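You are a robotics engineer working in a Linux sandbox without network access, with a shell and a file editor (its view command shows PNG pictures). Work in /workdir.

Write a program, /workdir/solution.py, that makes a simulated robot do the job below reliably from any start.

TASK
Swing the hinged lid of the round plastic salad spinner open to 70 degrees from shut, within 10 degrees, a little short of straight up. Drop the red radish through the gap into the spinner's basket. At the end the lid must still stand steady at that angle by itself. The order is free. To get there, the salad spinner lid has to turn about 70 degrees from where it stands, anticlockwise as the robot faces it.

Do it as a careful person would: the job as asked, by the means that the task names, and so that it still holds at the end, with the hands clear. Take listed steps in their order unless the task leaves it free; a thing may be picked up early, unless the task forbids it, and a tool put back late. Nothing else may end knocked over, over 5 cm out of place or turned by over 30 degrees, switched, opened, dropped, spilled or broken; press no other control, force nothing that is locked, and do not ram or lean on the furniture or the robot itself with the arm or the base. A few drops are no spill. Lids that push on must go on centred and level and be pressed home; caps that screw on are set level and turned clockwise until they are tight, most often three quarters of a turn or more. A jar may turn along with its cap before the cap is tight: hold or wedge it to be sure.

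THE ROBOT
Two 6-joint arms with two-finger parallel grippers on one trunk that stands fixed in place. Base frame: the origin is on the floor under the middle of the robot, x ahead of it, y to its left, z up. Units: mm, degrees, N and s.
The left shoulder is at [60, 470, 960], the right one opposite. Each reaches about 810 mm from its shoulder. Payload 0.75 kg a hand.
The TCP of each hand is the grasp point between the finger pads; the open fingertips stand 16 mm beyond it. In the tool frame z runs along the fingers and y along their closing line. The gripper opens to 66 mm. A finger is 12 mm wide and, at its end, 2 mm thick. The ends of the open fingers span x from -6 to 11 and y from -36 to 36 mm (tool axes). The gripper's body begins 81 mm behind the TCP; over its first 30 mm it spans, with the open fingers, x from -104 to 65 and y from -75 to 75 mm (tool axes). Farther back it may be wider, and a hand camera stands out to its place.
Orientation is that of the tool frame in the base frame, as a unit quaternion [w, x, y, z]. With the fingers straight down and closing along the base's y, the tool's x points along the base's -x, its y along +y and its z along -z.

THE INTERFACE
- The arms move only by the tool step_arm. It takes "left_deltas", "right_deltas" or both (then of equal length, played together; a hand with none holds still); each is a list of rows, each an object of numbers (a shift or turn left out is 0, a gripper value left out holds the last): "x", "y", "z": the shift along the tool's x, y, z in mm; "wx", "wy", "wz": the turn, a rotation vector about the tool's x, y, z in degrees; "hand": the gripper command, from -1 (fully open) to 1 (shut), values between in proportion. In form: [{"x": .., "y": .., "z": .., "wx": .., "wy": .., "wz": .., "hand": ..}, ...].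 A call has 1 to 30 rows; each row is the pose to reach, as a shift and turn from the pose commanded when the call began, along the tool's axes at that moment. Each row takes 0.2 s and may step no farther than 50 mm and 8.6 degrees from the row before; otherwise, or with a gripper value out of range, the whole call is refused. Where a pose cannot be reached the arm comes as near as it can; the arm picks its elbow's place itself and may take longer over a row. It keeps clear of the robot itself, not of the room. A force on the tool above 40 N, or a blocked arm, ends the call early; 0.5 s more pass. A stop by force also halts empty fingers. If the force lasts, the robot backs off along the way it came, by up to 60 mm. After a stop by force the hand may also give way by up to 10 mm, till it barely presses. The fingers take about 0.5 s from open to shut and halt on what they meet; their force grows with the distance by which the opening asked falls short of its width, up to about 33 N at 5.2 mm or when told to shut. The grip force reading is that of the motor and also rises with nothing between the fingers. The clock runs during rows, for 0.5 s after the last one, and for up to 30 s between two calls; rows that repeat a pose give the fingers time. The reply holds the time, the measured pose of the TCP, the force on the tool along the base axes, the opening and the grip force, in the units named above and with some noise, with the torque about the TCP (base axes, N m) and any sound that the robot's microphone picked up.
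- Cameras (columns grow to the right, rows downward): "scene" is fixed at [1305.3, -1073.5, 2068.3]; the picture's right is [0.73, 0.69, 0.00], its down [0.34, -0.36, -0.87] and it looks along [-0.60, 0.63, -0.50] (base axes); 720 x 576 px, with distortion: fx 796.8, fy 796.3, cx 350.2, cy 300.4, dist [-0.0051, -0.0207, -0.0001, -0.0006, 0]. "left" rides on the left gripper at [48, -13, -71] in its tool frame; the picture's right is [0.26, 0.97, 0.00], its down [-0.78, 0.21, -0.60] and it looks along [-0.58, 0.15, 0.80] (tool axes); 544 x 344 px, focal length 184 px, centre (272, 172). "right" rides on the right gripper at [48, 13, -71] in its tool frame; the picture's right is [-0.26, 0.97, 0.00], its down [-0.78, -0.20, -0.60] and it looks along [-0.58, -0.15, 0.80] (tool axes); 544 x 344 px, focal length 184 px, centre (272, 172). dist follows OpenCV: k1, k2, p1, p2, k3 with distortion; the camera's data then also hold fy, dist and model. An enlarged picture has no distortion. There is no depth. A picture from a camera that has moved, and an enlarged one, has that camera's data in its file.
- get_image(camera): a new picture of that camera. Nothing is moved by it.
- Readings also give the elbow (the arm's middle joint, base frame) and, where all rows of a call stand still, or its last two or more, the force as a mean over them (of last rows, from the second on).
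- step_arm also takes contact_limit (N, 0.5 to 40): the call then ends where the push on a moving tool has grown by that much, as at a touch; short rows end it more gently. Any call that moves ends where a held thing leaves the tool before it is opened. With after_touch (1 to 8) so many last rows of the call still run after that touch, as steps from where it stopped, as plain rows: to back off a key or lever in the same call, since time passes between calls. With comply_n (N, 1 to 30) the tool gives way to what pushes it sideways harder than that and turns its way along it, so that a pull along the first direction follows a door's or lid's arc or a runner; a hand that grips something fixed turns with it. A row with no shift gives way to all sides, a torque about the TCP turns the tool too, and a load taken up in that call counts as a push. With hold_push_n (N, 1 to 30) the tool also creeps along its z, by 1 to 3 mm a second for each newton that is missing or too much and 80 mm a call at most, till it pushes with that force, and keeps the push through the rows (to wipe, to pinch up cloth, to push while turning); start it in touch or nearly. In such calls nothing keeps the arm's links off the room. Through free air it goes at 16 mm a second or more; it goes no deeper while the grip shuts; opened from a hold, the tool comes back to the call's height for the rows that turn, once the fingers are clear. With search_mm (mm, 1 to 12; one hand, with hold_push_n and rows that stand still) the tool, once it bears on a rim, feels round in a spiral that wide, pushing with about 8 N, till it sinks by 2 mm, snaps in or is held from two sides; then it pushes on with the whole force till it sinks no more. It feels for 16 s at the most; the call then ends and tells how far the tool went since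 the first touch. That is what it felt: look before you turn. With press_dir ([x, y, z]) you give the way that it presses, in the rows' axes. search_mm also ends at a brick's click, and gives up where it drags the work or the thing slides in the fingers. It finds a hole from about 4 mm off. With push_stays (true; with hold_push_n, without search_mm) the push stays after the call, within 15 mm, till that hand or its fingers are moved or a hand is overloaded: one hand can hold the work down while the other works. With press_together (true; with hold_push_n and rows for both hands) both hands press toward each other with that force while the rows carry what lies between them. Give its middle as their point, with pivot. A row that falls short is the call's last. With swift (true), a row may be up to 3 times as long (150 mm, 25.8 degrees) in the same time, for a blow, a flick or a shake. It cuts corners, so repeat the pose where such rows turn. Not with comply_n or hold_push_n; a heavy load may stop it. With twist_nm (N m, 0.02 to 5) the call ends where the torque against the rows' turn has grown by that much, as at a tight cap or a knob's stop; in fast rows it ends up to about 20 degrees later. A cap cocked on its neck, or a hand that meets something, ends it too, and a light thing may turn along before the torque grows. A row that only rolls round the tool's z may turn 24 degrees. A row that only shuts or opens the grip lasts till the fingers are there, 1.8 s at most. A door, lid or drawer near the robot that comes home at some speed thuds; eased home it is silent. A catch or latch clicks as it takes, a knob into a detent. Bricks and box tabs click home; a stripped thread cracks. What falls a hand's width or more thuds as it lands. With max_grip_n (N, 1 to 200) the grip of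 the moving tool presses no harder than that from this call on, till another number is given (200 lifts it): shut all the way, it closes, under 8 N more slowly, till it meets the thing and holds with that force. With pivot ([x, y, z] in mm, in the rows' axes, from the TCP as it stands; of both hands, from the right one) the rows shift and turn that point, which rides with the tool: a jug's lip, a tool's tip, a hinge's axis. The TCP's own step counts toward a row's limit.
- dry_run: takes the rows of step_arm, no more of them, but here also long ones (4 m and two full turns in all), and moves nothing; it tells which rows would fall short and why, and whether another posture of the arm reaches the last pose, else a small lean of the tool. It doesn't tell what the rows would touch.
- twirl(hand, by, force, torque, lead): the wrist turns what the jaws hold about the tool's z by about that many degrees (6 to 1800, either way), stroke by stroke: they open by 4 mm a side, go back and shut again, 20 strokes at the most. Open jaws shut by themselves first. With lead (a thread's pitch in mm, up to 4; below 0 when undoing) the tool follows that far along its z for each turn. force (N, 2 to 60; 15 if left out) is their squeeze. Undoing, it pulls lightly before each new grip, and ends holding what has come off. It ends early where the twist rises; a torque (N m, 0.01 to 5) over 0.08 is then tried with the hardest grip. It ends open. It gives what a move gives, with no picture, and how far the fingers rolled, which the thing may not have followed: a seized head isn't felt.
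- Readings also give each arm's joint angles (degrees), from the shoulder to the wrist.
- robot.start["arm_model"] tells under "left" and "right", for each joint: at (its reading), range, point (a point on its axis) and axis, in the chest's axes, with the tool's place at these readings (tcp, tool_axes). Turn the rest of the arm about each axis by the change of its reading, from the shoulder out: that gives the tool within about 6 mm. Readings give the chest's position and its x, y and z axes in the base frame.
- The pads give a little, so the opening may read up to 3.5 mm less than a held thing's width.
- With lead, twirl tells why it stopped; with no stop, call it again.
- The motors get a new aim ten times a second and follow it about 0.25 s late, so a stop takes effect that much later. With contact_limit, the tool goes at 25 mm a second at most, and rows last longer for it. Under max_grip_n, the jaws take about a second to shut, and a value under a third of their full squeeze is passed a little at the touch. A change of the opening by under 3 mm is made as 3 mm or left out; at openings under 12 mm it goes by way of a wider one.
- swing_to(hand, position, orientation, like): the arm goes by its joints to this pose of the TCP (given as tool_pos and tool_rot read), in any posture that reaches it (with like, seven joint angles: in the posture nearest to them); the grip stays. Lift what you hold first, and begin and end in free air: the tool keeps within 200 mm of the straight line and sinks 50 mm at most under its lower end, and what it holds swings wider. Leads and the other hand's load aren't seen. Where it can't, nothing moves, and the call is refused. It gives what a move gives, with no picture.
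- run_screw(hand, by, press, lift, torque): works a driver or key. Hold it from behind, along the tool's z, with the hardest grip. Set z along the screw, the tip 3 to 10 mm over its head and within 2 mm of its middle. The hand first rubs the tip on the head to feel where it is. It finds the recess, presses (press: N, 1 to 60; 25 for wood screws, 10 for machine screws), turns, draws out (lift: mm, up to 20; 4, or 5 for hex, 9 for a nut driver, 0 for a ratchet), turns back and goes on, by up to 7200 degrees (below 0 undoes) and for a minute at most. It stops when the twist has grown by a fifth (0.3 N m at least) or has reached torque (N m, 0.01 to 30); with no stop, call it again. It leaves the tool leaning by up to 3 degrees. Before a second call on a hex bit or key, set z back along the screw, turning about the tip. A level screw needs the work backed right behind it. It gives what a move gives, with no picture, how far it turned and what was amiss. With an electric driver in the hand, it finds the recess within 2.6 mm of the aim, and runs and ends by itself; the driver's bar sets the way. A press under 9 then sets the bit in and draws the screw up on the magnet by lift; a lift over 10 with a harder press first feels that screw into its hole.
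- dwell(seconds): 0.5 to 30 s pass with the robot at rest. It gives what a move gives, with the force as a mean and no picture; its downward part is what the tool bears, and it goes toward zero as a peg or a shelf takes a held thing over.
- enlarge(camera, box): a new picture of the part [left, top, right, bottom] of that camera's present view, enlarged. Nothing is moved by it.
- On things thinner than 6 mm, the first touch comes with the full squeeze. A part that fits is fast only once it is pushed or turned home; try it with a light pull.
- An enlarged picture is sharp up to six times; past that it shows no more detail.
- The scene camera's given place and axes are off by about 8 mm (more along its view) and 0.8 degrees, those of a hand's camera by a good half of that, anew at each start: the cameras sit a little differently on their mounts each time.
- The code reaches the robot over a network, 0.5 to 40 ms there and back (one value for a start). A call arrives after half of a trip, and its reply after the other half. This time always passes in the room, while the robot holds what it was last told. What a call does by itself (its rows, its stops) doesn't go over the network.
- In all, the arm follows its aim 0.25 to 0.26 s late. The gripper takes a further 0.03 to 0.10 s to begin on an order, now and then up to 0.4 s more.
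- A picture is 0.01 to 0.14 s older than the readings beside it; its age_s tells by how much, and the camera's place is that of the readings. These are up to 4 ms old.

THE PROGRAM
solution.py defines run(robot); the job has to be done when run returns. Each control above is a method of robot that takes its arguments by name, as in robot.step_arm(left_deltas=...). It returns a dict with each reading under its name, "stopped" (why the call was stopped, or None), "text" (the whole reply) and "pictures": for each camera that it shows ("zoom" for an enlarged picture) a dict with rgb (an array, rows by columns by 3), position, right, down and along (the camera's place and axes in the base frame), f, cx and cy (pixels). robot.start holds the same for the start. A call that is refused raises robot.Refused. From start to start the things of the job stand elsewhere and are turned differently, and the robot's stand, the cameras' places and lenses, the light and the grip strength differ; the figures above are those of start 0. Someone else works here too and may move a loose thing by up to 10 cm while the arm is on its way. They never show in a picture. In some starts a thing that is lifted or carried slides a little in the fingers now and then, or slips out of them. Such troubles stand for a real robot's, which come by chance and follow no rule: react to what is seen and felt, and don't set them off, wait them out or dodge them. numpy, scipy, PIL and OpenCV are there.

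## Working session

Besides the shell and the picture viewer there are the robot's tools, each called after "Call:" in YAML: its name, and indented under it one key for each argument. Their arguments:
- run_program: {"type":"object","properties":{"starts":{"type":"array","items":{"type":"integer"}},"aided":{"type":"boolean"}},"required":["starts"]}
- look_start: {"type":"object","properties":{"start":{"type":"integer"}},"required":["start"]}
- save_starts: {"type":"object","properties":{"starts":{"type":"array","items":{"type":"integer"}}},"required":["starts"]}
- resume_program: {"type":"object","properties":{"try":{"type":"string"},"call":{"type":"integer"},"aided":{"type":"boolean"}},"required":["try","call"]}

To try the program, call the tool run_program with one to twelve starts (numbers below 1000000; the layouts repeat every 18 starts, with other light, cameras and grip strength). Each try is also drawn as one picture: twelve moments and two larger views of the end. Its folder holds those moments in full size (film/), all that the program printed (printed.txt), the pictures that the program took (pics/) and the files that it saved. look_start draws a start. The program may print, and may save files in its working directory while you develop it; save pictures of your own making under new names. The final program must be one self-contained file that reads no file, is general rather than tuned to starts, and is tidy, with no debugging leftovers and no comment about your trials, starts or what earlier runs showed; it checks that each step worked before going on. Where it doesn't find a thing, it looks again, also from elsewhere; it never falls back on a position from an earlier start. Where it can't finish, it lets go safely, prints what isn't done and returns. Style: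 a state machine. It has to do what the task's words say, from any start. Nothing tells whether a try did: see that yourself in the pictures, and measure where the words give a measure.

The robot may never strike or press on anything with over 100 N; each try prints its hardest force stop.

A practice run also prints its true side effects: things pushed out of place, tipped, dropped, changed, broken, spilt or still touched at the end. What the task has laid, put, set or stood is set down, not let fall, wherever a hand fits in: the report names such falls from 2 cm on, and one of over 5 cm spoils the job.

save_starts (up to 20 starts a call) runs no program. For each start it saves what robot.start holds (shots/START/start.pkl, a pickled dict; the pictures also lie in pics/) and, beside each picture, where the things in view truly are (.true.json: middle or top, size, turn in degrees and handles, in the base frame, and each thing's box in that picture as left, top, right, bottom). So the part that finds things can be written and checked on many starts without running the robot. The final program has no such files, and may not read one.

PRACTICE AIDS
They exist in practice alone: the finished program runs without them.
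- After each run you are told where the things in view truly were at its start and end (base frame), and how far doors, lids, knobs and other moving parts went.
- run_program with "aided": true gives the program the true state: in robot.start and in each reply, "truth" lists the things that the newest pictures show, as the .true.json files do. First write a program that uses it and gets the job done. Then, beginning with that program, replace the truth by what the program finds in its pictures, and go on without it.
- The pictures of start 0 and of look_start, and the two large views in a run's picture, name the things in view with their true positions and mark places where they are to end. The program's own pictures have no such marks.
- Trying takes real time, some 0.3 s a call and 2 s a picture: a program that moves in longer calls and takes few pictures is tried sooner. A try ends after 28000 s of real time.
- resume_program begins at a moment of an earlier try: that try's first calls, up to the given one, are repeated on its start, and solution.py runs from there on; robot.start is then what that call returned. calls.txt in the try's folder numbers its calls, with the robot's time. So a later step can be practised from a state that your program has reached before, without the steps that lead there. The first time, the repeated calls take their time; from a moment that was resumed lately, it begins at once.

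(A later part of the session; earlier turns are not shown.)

View /workdir/v/m0.png

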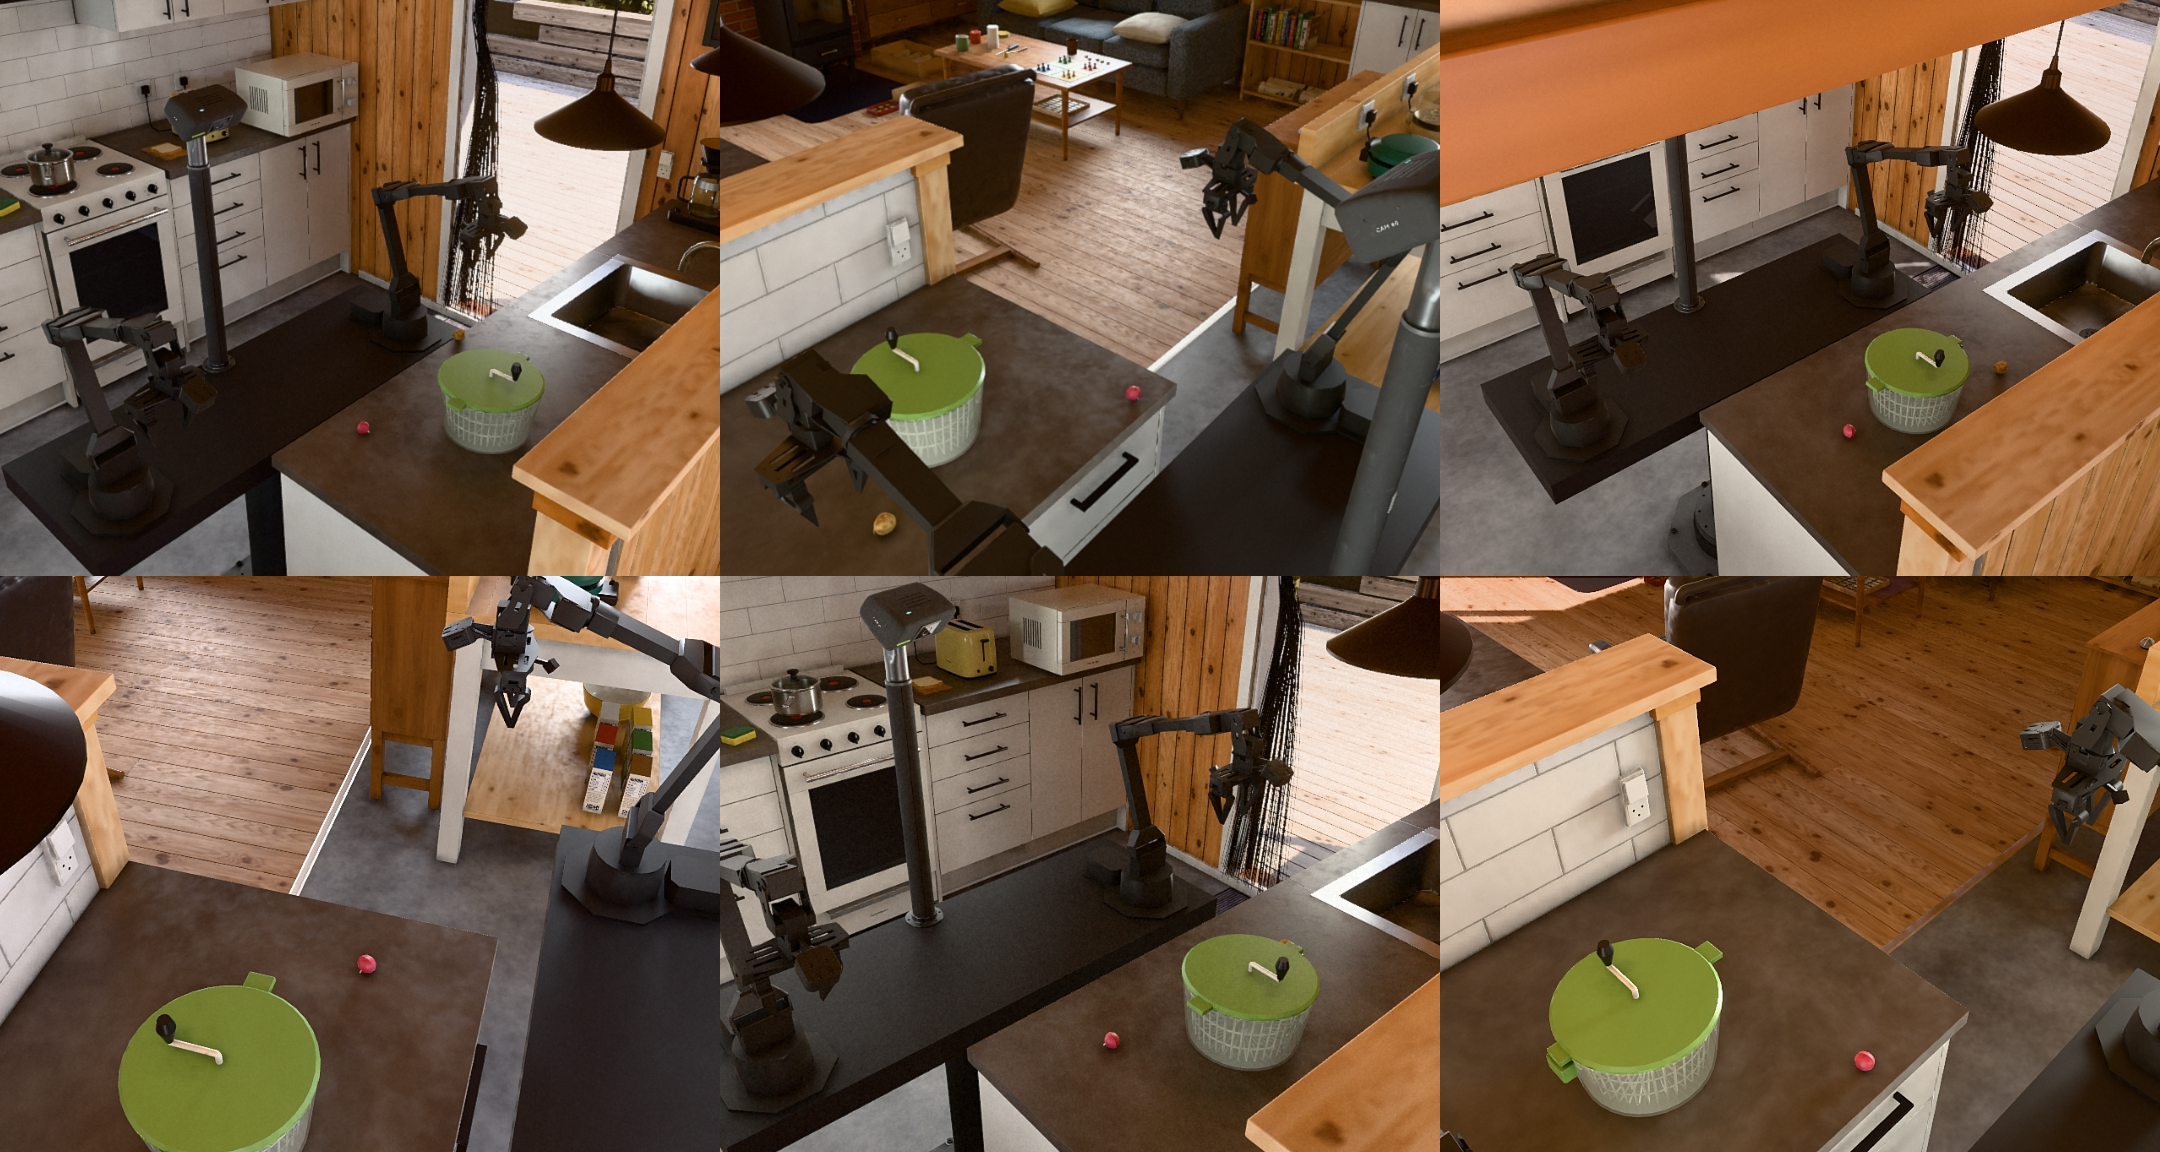

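View /workdir/v/m1.png

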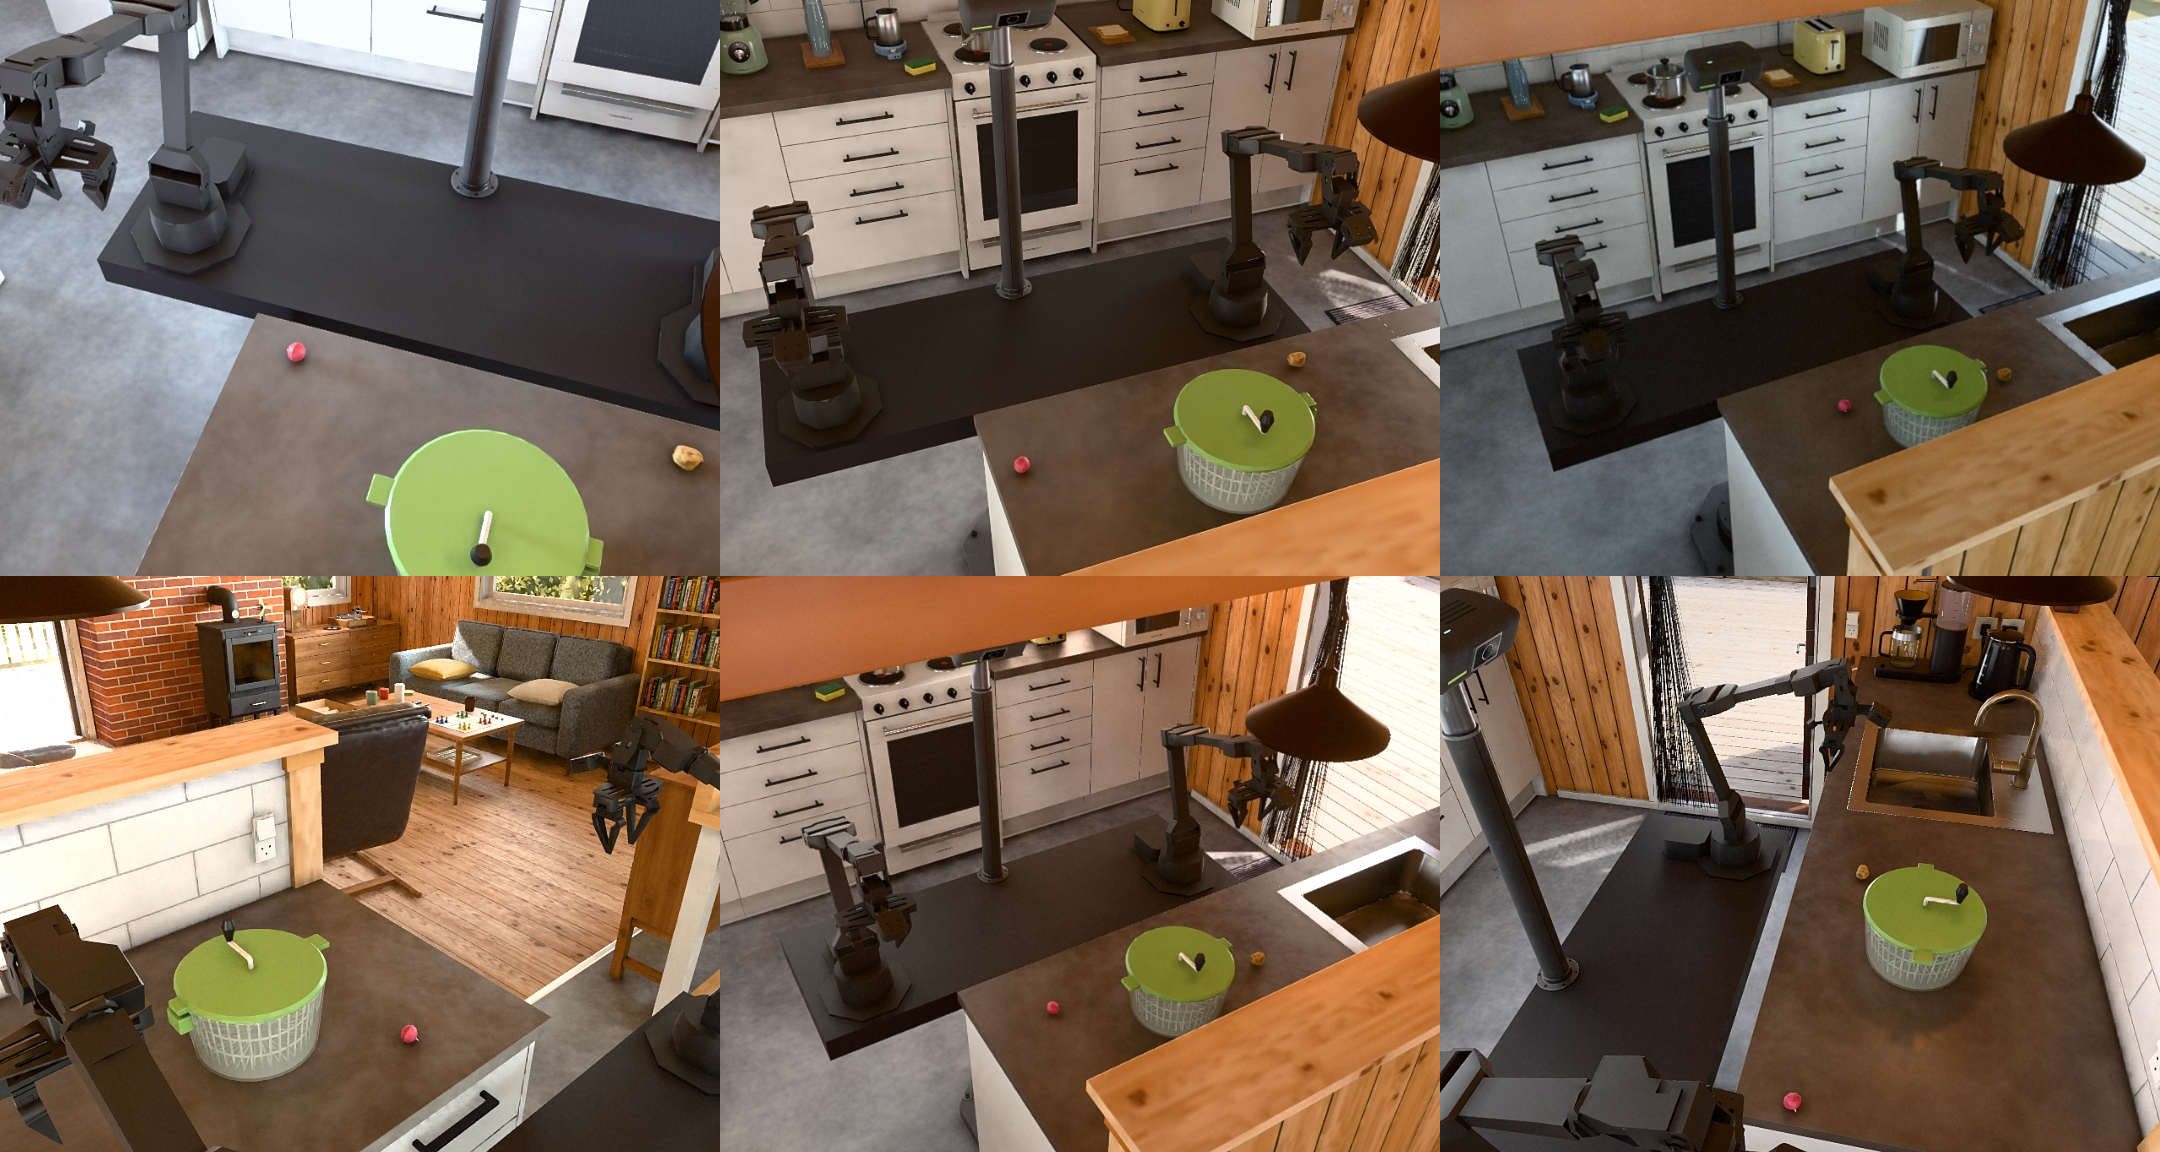

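View /workdir/v/m2.png

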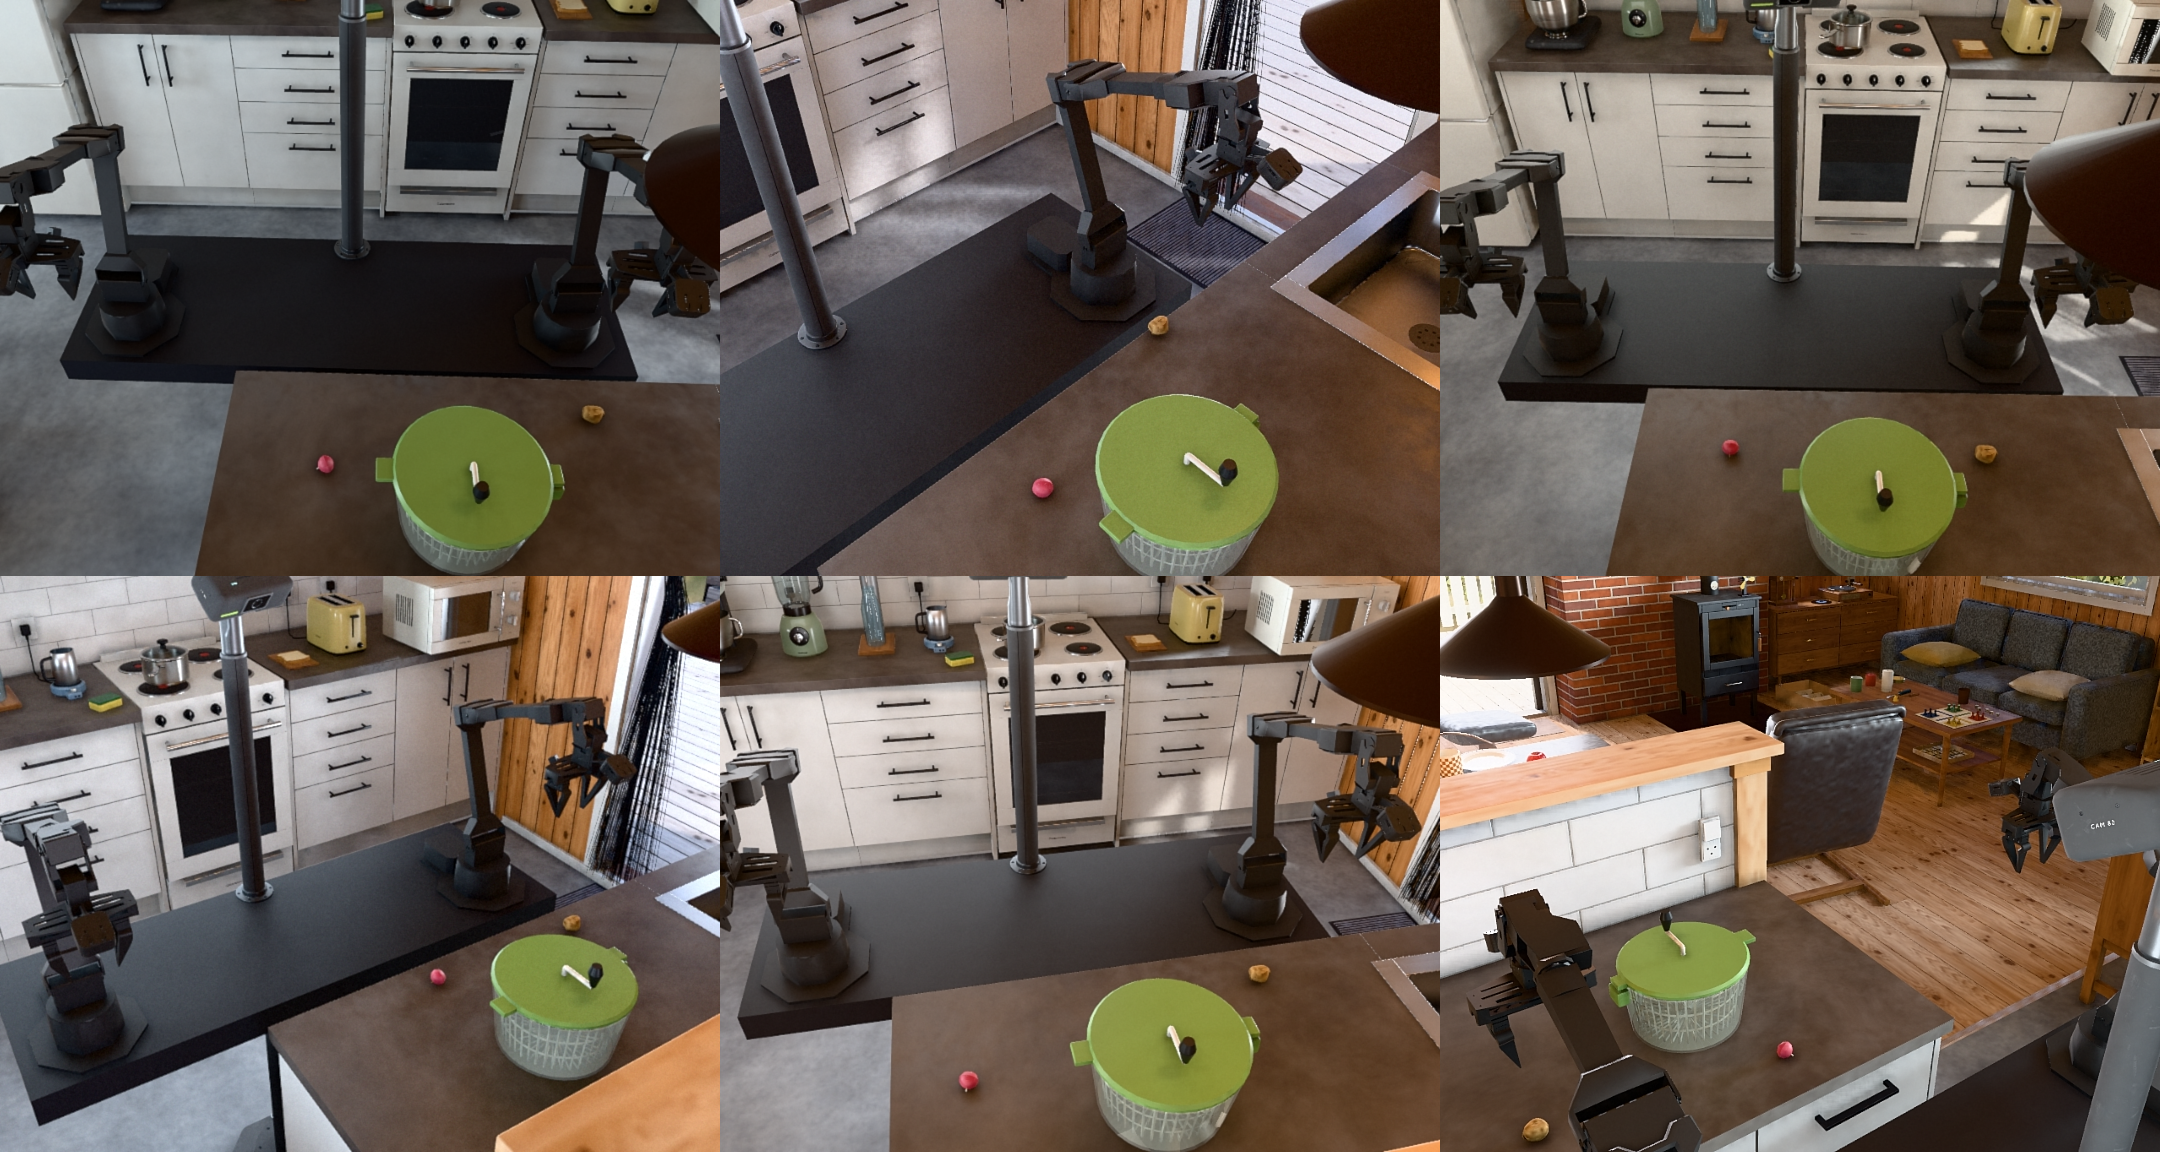

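```bash
mkdir -p /workdir/dev && cd /workdir/dev && cat > room.py <<'EOF'
import pickle, numpy as np, cv2
def cam(s): return pickle.load(open(f'/workdir/shots/{s}/start.pkl','rb'))['pictures']['scene']
def ray(c,u,v):
    K=np.array([[c['f'],0,c['cx']],[0,c.get('fy',c['f']),c['cy']],[0,0,1]])
    x,y=cv2.undistortPoints(np.array([[[u,v]]],float),K,np.array(c['dist'],float))[0,0]
    d=c['right']*x+c['down']*y+c['along']; return d/np.linalg.norm(d)
def onz(c,u,v,z):
    d=ray(c,u,v); return c['position']+d*(z-c['position'][2])/d[2]
corner={0:(272,457),1:(456,381),2:(260,414),3:(497,361),4:(247,474),5:(528,437),6:(257,314),7:(255,415),8:(278,400),9:(550,441),10:(237,415),11:(297,560),12:(236,371),14:(206,388),15:(268,450),16:(172,420),17:(513,444)}
C={}
for s,(u,v) in corner.items():
    C[s]=onz(cam(s),u,v,910); print(s,C[s].round())
# lamp: top of cone
obs={0:(606,90),2:(602,88),8:(644,112),10:(608,106),17:(68,20)}
def tri(obs):
    A=np.zeros((3,3));b=np.zeros(3)
    for s,(u,v) in obs.items():
        c=cam(s);d=ray(c,u,v);p=c['position']-np.array([0,C[s][1],0]);M=np.eye(3)-np.outer(d,d);A+=M;b+=M@p
    return np.linalg.solve(A,b)
print('lamp top',tri(obs))
print('lamp rim',tri({0:(599,130),2:(603,131),8:(634,158),10:(598,155),17:(75,78)}))
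print('cap corner',tri({0:(513,466),1:(243,135),2:(443,472),5:(277,89),8:(389,482),9:(338,156),10:(366,508),17:(344,165)}))
for s,(u,v) in {1:(238,275),3:(127,284),5:(268,252),9:(322,304),17:(325,305)}.items(): print('wall foot',onz(cam(s),u,v,910).round())
EOF
python3 room.py
```

```text
0 [ 264. -223.  910.]
1 [ 268. -240.  910.]
2 [ 215. -249.  910.]
3 [ 249. -186.  910.]
4 [ 296. -233.  910.]
5 [ 288. -259.  910.]
6 [ 257. -244.  910.]
7 [ 227. -206.  910.]
8 [ 248. -203.  910.]
9 [ 255. -265.  910.]
10 [ 240. -316.  910.]
11 [ 272. -289.  910.]
12 [ 244. -220.  910.]
14 [ 257. -276.  910.]
15 [ 303. -184.  910.]
16 [ 254. -347.  910.]
17 [ 251. -246.  910.]
lamp top [ 605.12555874  584.13504589 1666.97913906]
lamp rim [ 613.41959536  581.10179645 1585.50821537]
cap corner [ 855.20184336  -30.12220653 1267.53875884]
wall foot [ 884. -229.  910.]
wall foot [ 886. -185.  910.]
wall foot [ 920. -278.  910.]
wall foot [ 885. -263.  910.]
wall foot [ 899. -260.  910.]
```

```bash
cd /workdir/dev && cat > kin.py <<'EOF'
import numpy as np
from scipy.spatial.transform import Rotation as Rot

def unit(v):
    v=np.asarray(v,float); return v/np.linalg.norm(v)
def rot(axis,deg): return Rot.from_rotvec(unit(axis)*np.radians(deg)).as_matrix()
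def quat2R(q): return Rot.from_quat([q[1],q[2],q[3],q[0]]).as_matrix()
def R2quat(R):
    x,y,z,w=Rot.from_matrix(R).as_quat(); return [float(w),float(x),float(y),float(z)]
def tool_R(heading,tilt,roll=0):
    return rot([0,0,1],heading)@rot([0,1,0],-tilt)@np.diag([-1.,1,-1])@rot([0,0,1],roll)

class Chain:
    def __init__(s,start,side):
        m=start['arm_model'][side]; o=np.array(start['chest position']); 
        s.idx=[i for i,a in enumerate(m['axis']) if np.linalg.norm(a)>.5]
        s.ax=np.array([unit(m['axis'][i]) for i in s.idx]); s.pt=np.array([m['point'][i] for i in s.idx])+o
        s.at=np.array([m['at'][i] for i in s.idx]); s.rng=np.array([m['range'][i] for i in s.idx])
        s.p0=np.array(m['tcp'])+o; s.R0=Rot.from_matrix(np.array(m['tool_axes']).T).as_matrix()
    def fk(s,q):
        R=np.eye(3);t=np.zeros(3);A=[];P=[]
        for a,p,d in zip(s.ax,s.pt,q-s.at):
            A.append(R@a);P.append(R@p+t)
            r=rot(a,d); t=t+R@(p-r@p); R=R@r
        return R@s.p0+t,R@s.R0,np.array(A),np.array(P)
    def ik(s,p,R,q):
        q=np.array(q,float)
        for _ in range(80):
            pp,RR,A,P=s.fk(q)
            e=np.r_[p-pp,200*Rot.from_matrix(R@RR.T).as_rotvec()]
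            if np.linalg.norm(e)<.2: return q
            J=np.c_[np.cross(A,pp-P),200*A].T
            d=np.degrees(J.T@np.linalg.solve(J@J.T+25*np.eye(6),e))
            q=np.clip(q+d*min(1,15/np.abs(d).max()),s.rng[:,0],s.rng[:,1])
        return None
EOF
cat > explore1.py <<'EOF'
class Arm:
    def __init__(s,robot,side):
        s.r=robot;s.side=side;s.ch=Chain(robot.start,side);s.last=robot.start
    @property
    def p(s): return np.array(s.last[s.side+'_tool_pos'])
    @property
    def R(s): return quat2R(s.last[s.side+'_tool_rot'])
    def go(s,p,R,hand=None,step=30,**kw):
        p=np.array(p,float)
        dp=s.R.T@(p-s.p); w=np.degrees(Rot.from_matrix(s.R.T@R).as_rotvec())
        n=int(max(1,np.ceil(np.linalg.norm(dp)/step),np.ceil(np.linalg.norm(w)/6)))
        rows=[]
        for i in range(1,n+1):
            f=i/n; r=dict(zip(['x','y','z','wx','wy','wz'],map(float,np.r_[dp,w]*f)))
            if hand is not None: r['hand']=hand
            rows.append(r)
        s.last=s.r.step_arm(**{s.side+'_deltas':rows},**kw)
        print('go',s.side,p.round(),'err',(s.p-p).round(1),np.degrees(Rot.from_matrix(s.R@R.T).as_rotvec()).round(1),'q',s.last[s.side+'_joint angles'],'F',s.last[s.side+'_contact_force'],s.last['stopped'],list(s.last.get('pictures',{})),s.last['time_s'])
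        return s.last

def run(robot):
    T={t['name']:t for t in robot.start['truth']} if isinstance(robot.start['truth'],list) else {t['name']:t for t in robot.start['truth']['things']}
    c=np.array(T['salad spinner lid']['centre']); b=T['salad spinner lid']['box']
    z=robot.enlarge(camera='scene',box=[b[0]-15,b[1]-15,b[2]+15,b[3]+55])
    print({k:(v if k!='rgb' else v.shape) for k,v in z['pictures']['zoom'].items()})
    L=Arm(robot,'left')
    L.go([330,300,1230],tool_R(-30,20))
    print(L.last['text']); print(L.last.keys())
    for p,R in [([c[0]-130,c[1]-30,1200],tool_R(-20,20)),([c[0]-130,c[1]-100,1150],tool_R(-20,30)),([c[0]-100,c[1]-150,1100],tool_R(-10,50)),([c[0]-100,c[1]-160,1060],tool_R(0,70))]:
        L.go(p,R); L.go(p,R)
        g=robot.get_image(camera='left'); 
    z=robot.enlarge(camera='left',box=[0,0,544,344])
    print({k:(v if k!='rgb' else v.shape) for k,v in z['pictures']['zoom'].items()})
    z=robot.enlarge(camera='scene',box=[b[0]-135,b[1]-85,b[2]+15,b[3]+55])
    L.go(p,R,hand=1); robot.get_image(camera='left')
EOF
cat kin.py explore1.py > ../solution.py
```

```text
(no output)
```

Call:
run_program:
  starts: [0]
  aided: true

```text
start 0: the program crashed; ended at 0 s after 0 calls; force stops 0; side effects: none; picture: runs/002_start0/film.png
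truly, at the start (base frame, mm): salad spinner lid middle [530.0, 200.0, 1039.0], turned to -0.0 degrees (shut 0.0, open 100.0); radish middle [343.0, -13.0, 924.0], turned 8.0 degrees; walnut middle [265.0, 450.0, 925.0], turned -90.0 degrees; salad spinner crank middle [579.0, 200.0, 1082.0], turned to 0.0 degrees (shut 0.0, open 360.0); salad spinner middle [530.0, 211.0, 970.0], turned 0.0 degrees; spinner basket middle [530.0, 200.0, 953.0], turned to 0.0 degrees (shut 0.0, open 360.0)
truly, at the end (base frame, mm): salad spinner lid middle [530.0, 200.0, 1039.0], turned to -0.0 degrees (shut 0.0, open 100.0); radish middle [343.0, -13.0, 924.0], turned 8.0 degrees; walnut middle [265.0, 450.0, 925.0], turned -90.0 degrees; salad spinner crank middle [579.0, 200.0, 1082.0], turned to 0.0 degrees (shut 0.0, open 360.0); salad spinner middle [530.0, 211.0, 970.0], turned 0.0 degrees; spinner basket middle [530.0, 200.0, 953.0], turned to 0.0 degrees (shut 0.0, open 360.0)
truly, parts that move: salad spinner lid turns from 0 (shut) to 100 (open) degrees: -0 at the start, -0 to -0 on the way, -0 at the end; salad spinner crank turns from 0 (shut) to 360 (open) degrees: 0 at the start, 0 to 0 on the way, 0 at the end; spinner basket turns from 0 (shut) to 360 (open) degrees: 0 at the start, 0 to 0 on the way, 0 at the end
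Traceback (most recent call last):
  File "solution.py", line 58, in run
    c=np.array(T['salad spinner lid']['centre']); b=T['salad spinner lid']['box']
                                                    ~~~~~~~~~~~~~~~~~~~~~~^^^^^^^
KeyError: 'box'
```

```bash
cd /workdir/dev && sed -i "s/b=T\['salad spinner lid'\]\['box'\]/b=[437,349,545,413]/" explore1.py && cat kin.py explore1.py > ../solution.py
```

```text
(no output)
```

Call:
run_program:
  starts: [0]
  aided: true

```text
start 0: the program ran to its end; ended at 12 s after 18 calls; force stops 0; side effects: none; picture: runs/003_start0/film.png
truly, at the start (base frame, mm): salad spinner lid middle [530.0, 200.0, 1039.0], turned to -0.0 degrees (shut 0.0, open 100.0); radish middle [343.0, -13.0, 924.0], turned 8.0 degrees; walnut middle [265.0, 450.0, 925.0], turned -90.0 degrees; salad spinner crank middle [579.0, 200.0, 1082.0], turned to 0.0 degrees (shut 0.0, open 360.0); salad spinner middle [530.0, 211.0, 970.0], turned 0.0 degrees; spinner basket middle [530.0, 200.0, 953.0], turned to 0.0 degrees (shut 0.0, open 360.0)
truly, at the end (base frame, mm): salad spinner lid middle [530.0, 200.0, 1039.0], turned to -0.0 degrees (shut 0.0, open 100.0); radish middle [343.0, -13.0, 924.0], turned 8.0 degrees; spinner basket top [530.0, 200.0, 924.0], turned 0.0 degrees; spinner basket middle [530.0, 200.0, 953.0], turned to 0.0 degrees (shut 0.0, open 360.0); salad spinner crank middle [579.0, 200.0, 1082.0], turned to 0.0 degrees (shut 0.0, open 360.0); salad spinner middle [530.0, 211.0, 970.0], turned 0.0 degrees; peninsula outer top drawer middle [479.0, 14.0, 747.0], slid to 0.0 (shut 0.0, open 420.0)
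truly, parts that move: salad spinner lid turns from 0 (shut) to 100 (open) degrees: -0 at the start, -0 to -0 on the way, -0 at the end; salad spinner crank turns from 0 (shut) to 360 (open) degrees: 0 at the start, 0 to 0 on the way, 0 at the end; spinner basket turns from 0 (shut) to 360 (open) degrees: 0 at the start, 0 to 0 on the way, 0 at the end; peninsula outer top drawer slides from 0 (shut) to 420 (open) mm: 0 at the start, 0 to 0 on the way, 0 at the end; spinner basket turns from 0 (shut) to 360 (open) degrees: 0 at the start, 0 to 0 on the way, 0 at the end
-1.2, 101.0, 2.7]
left_elbow: [54.0, 473.9, 1266.0]
right_tool_pos: [300.2, -469.8, 1158.7]
right_tool_rot: [-0.003, 0.002, 1.0, 0.001]
right_contact_force: [-1.0, -0.7, -0.6]
right_moment: [0.0, 0.06, -0.03]
right_gripper_width: 66.0
right_grip_force: 0.1
right_joint angles: [-0.1, -19.3, 0.0, 90.8, 0.1, 108.9, 0.1]
right_elbow: [17.0, -470.0, 1262.9]
left joints allow a turn about the tool's z of: [170.0, -170.0]
chest position: [0.2, -0.0, 960.0]
chest axes: [[1.0, 0.0, 0.0], [0.0, 1.0, 0.0], [0.0, 0.0, 1.0]]
dict_keys(['stopped', 'text', 'time_s', 'left_tool_pos', 'left_tool_rot', 'left_contact_force', 'left_moment', 'left_gripper_width', 'left_grip_force', 'left_joint angles', 'left_elbow', 'right_tool_pos', 'right_tool_rot', 'right_contact_force', 'right_moment', 'right_gripper_width', 'right_grip_force', 'right_joint angles', 'right_elbow', "left joints allow a turn about the tool's z of", 'chest position', 'chest axes', 'truth', 'pictures'])
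go left [ 400.  170. 1200.] err [ 0.5 -1.3  0.3] [ 0.  -0.2 -0.8] q [45.1, 14.5, 0.0, 45.0, -8.4, 101.9, 21.1] F [-13.7, 14.5, -17.3] None [] 3.7
go left [ 400.  170. 1200.] err [ 1.  -2.5  1. ] [-0.2 -0.2  0.1] q [45.3, 14.8, 0.0, 44.5, -8.6, 102.0, 22.1] F [0.5, 0.4, 2.2] None [] 4.4
go left [ 400.  100. 1150.] err [ 1.3 -1.8 -9.2] [1.  0.9 0.1] q [53.7, 14.7, 0.0, 59.6, -16.2, 81.7, 32.5] F [9.7, -13.3, 9.9] None [] 5.6
go left [ 400.  100. 1150.] err [ 1.  -1.6 -5.7] [0.6 0.1 0.1] q [53.9, 14.2, 0.0, 60.1, -16.6, 81.1, 32.8] F [14.3, -17.6, 10.9] None [] 6.3
go left [ 430.   50. 1100.] err [-2.7  4.7 20.2] [-1.7 -1.   0.2] q [60.9, 16.3, 0.0, 71.1, -42.6, 61.7, 62.1] F [0.7, -1.4, 7.8] None [] 7.7
go left [ 430.   50. 1100.] err [ 0.  -0.7  1.1] [-0.1 -0.2 -0.1] q [61.0, 18.2, 0.0, 71.3, -42.8, 61.4, 62.2] F [-0.2, -2.2, 5.9] None [] 8.4
go left [ 430.   40. 1060.] err [ 0.9 -0.2 -2. ] [-0.   0.5 -0.2] q [66.9, 24.5, 0.0, 81.0, -74.5, 63.3, 97.5] F [0.7, -2.4, 4.5] None [] 9.8
go left [ 430.   40. 1060.] err [ 0.2  0.1 -3.1] [ 0.2 -0.  -0. ] q [67.0, 24.6, 0.0, 81.5, -75.3, 63.5, 98.3] F [4.1, -4.0, 4.6] None [] 10.5
{'position': array([ 346.8,   27.3, 1036.2]), 'right': array([-0.0885,  0.9672, -0.2381]), 'down': array([-0.2963,  0.2026,  0.9333]), 'along': array([0.951 , 0.1531, 0.2686]), 'f': 183.7, 'cx': 272.0, 'cy': 172.0, 'age_s': 0.112, 'rgb': (344, 544, 3)}
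go left [ 430.   40. 1060.] err [-0.2  0.8 -2.2] [ 0.6 -0.3  0.1] q [67.1, 24.6, 0.0, 81.4, -75.5, 64.0, 98.1] F [-3.1, 9.5, -0.8] None [] 11.8
```

```bash
cd /workdir/runs/003_start0; ls . pics film; head -c 900 printed.txt; cat calls.txt | cut -c1-160; python3 -c "
from PIL import Image; import glob
fs=sorted(glob.glob('pics/*.png'))
for f in fs: print(f,Image.open(f).size)
"
```

```text
.:
calls.txt
film
film.png
pics
printed.txt
solution.py

film:
00_0s.png
01_0s.png
02_6s.png
03_6s.png
04_6s.png
05_6s.png
06_12s.png
07_12s.png
08_12s.png
09_12s.png
10_12s.png
11_12s.png

pics:
000_left.json
000_left.png
000_right.json
000_right.png
000_scene.json
000_scene.png
001_zoom.json
001_zoom.png
005_left.json
005_left.png
009_left.json
009_left.png
012_left.json
012_left.png
015_left.json
015_left.png
016_zoom.json
016_zoom.png
017_zoom.json
017_zoom.png
020_left.json
020_left.png
{'position': array([ 1305.3, -1073.5,  2068.3]), 'right': array([0.7252, 0.6886, 0.    ]), 'down': array([ 0.3427, -0.3609, -0.8673]), 'along': array([-0.5972,  0.629 , -0.4977]), 'f': 3434.2, 'cx': -247.7, 'cy': -145.2, 'age_s': 0.099, 'rgb': (579, 720, 3)}
go left [ 330.  300. 1230.] err [-0.3  1.4 -1.3] [0.5 0.4 0.4] q [32.8, -12.6, 0.0, 72.3, -1.2, 101.0, 2.7] F [-8.9, 6.7, -12.6] None [] 2.0
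time_s: 2.0
left_tool_pos: [329.7, 301.4, 1228.7]
left_tool_rot: [0.163, 0.252, 0.953, -0.041]
left_contact_force: [-8.9, 6.7, -12.6]
left_moment: [0.16, 0.27, 0.06]
left_gripper_width: 66.0
left_grip_force: 0.0
left_joint angles: [32.8, -12.6, 0.0, 72.3, -1.2, 101.0, 2.7]
left_elbow: [54.0, 473.9, 1266.0]
right_tool_pos: [300.2, -469.8, 1158.7]
right_tool_rot: [-0.003, 0.002, 1.0, 0.001]
right_contact_force: [-1.0, -0.7, -0.6]
right_moment: [0.0, 0.06, -0.03]
right_gripper_width: 66.0
right_gri1 0.0 s enlarge
2 2.0 s step_arm
3 3.7 s step_arm
4 4.4 s step_arm
5 4.5 s get_image
6 5.6 s step_arm
7 6.3 s step_arm
8 6.3 s get_image
9 7.7 s step_arm
10 8.4 s step_arm
11 8.4 s get_image
12 9.8 s step_arm
13 10.5 s step_arm
14 10.5 s get_image
15 10.5 s enlarge
16 10.6 s enlarge
17 11.8 s step_arm
18 11.8 s get_image
pics/000_left.png (544, 344)
pics/000_right.png (544, 344)
pics/000_scene.png (720, 576)
pics/001_zoom.png (720, 579)
pics/005_left.png (544, 344)
pics/009_left.png (544, 344)
pics/012_left.png (544, 344)
pics/015_left.png (544, 344)
pics/016_zoom.png (544, 344)
pics/017_zoom.png (720, 579)
pics/020_left.png (544, 344)
```

```bash
cd /workdir/dev && cat > mont.py <<'EOF'
import sys
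from PIL import Image, ImageDraw
def mont(fs,out,cols=3,scale=1.0,label=True):
    ims=[Image.open(f).convert('RGB') for f in fs]
    ims=[i.resize((int(i.width*scale),int(i.height*scale)),Image.LANCZOS) for i in ims]
    w=max(i.width for i in ims);h=max(i.height for i in ims)
    W=Image.new('RGB',(w*cols,h*((len(ims)+cols-1)//cols)))
    for k,i in enumerate(ims):
        if label: ImageDraw.Draw(i).text((3,3),'/'.join(fs[k].split('/')[-3:]).replace('/pics',''),fill=(255,255,0))
        W.paste(i,(w*(k%cols),h*(k//cols)))
    W.save(out)
if __name__=='__main__':
    mont(sys.argv[4:],sys.argv[1],int(sys.argv[2]),float(sys.argv[3]))
EOF
P=../runs/003_start0/pics; python3 mont.py ../v/a.png 3 1.2 $P/005_left.png $P/009_left.png $P/012_left.png $P/015_left.png $P/020_left.png; python3 mont.py ../v/b.png 2 1 $P/001_zoom.png $P/017_zoom.png
```

```text
(no output)
```

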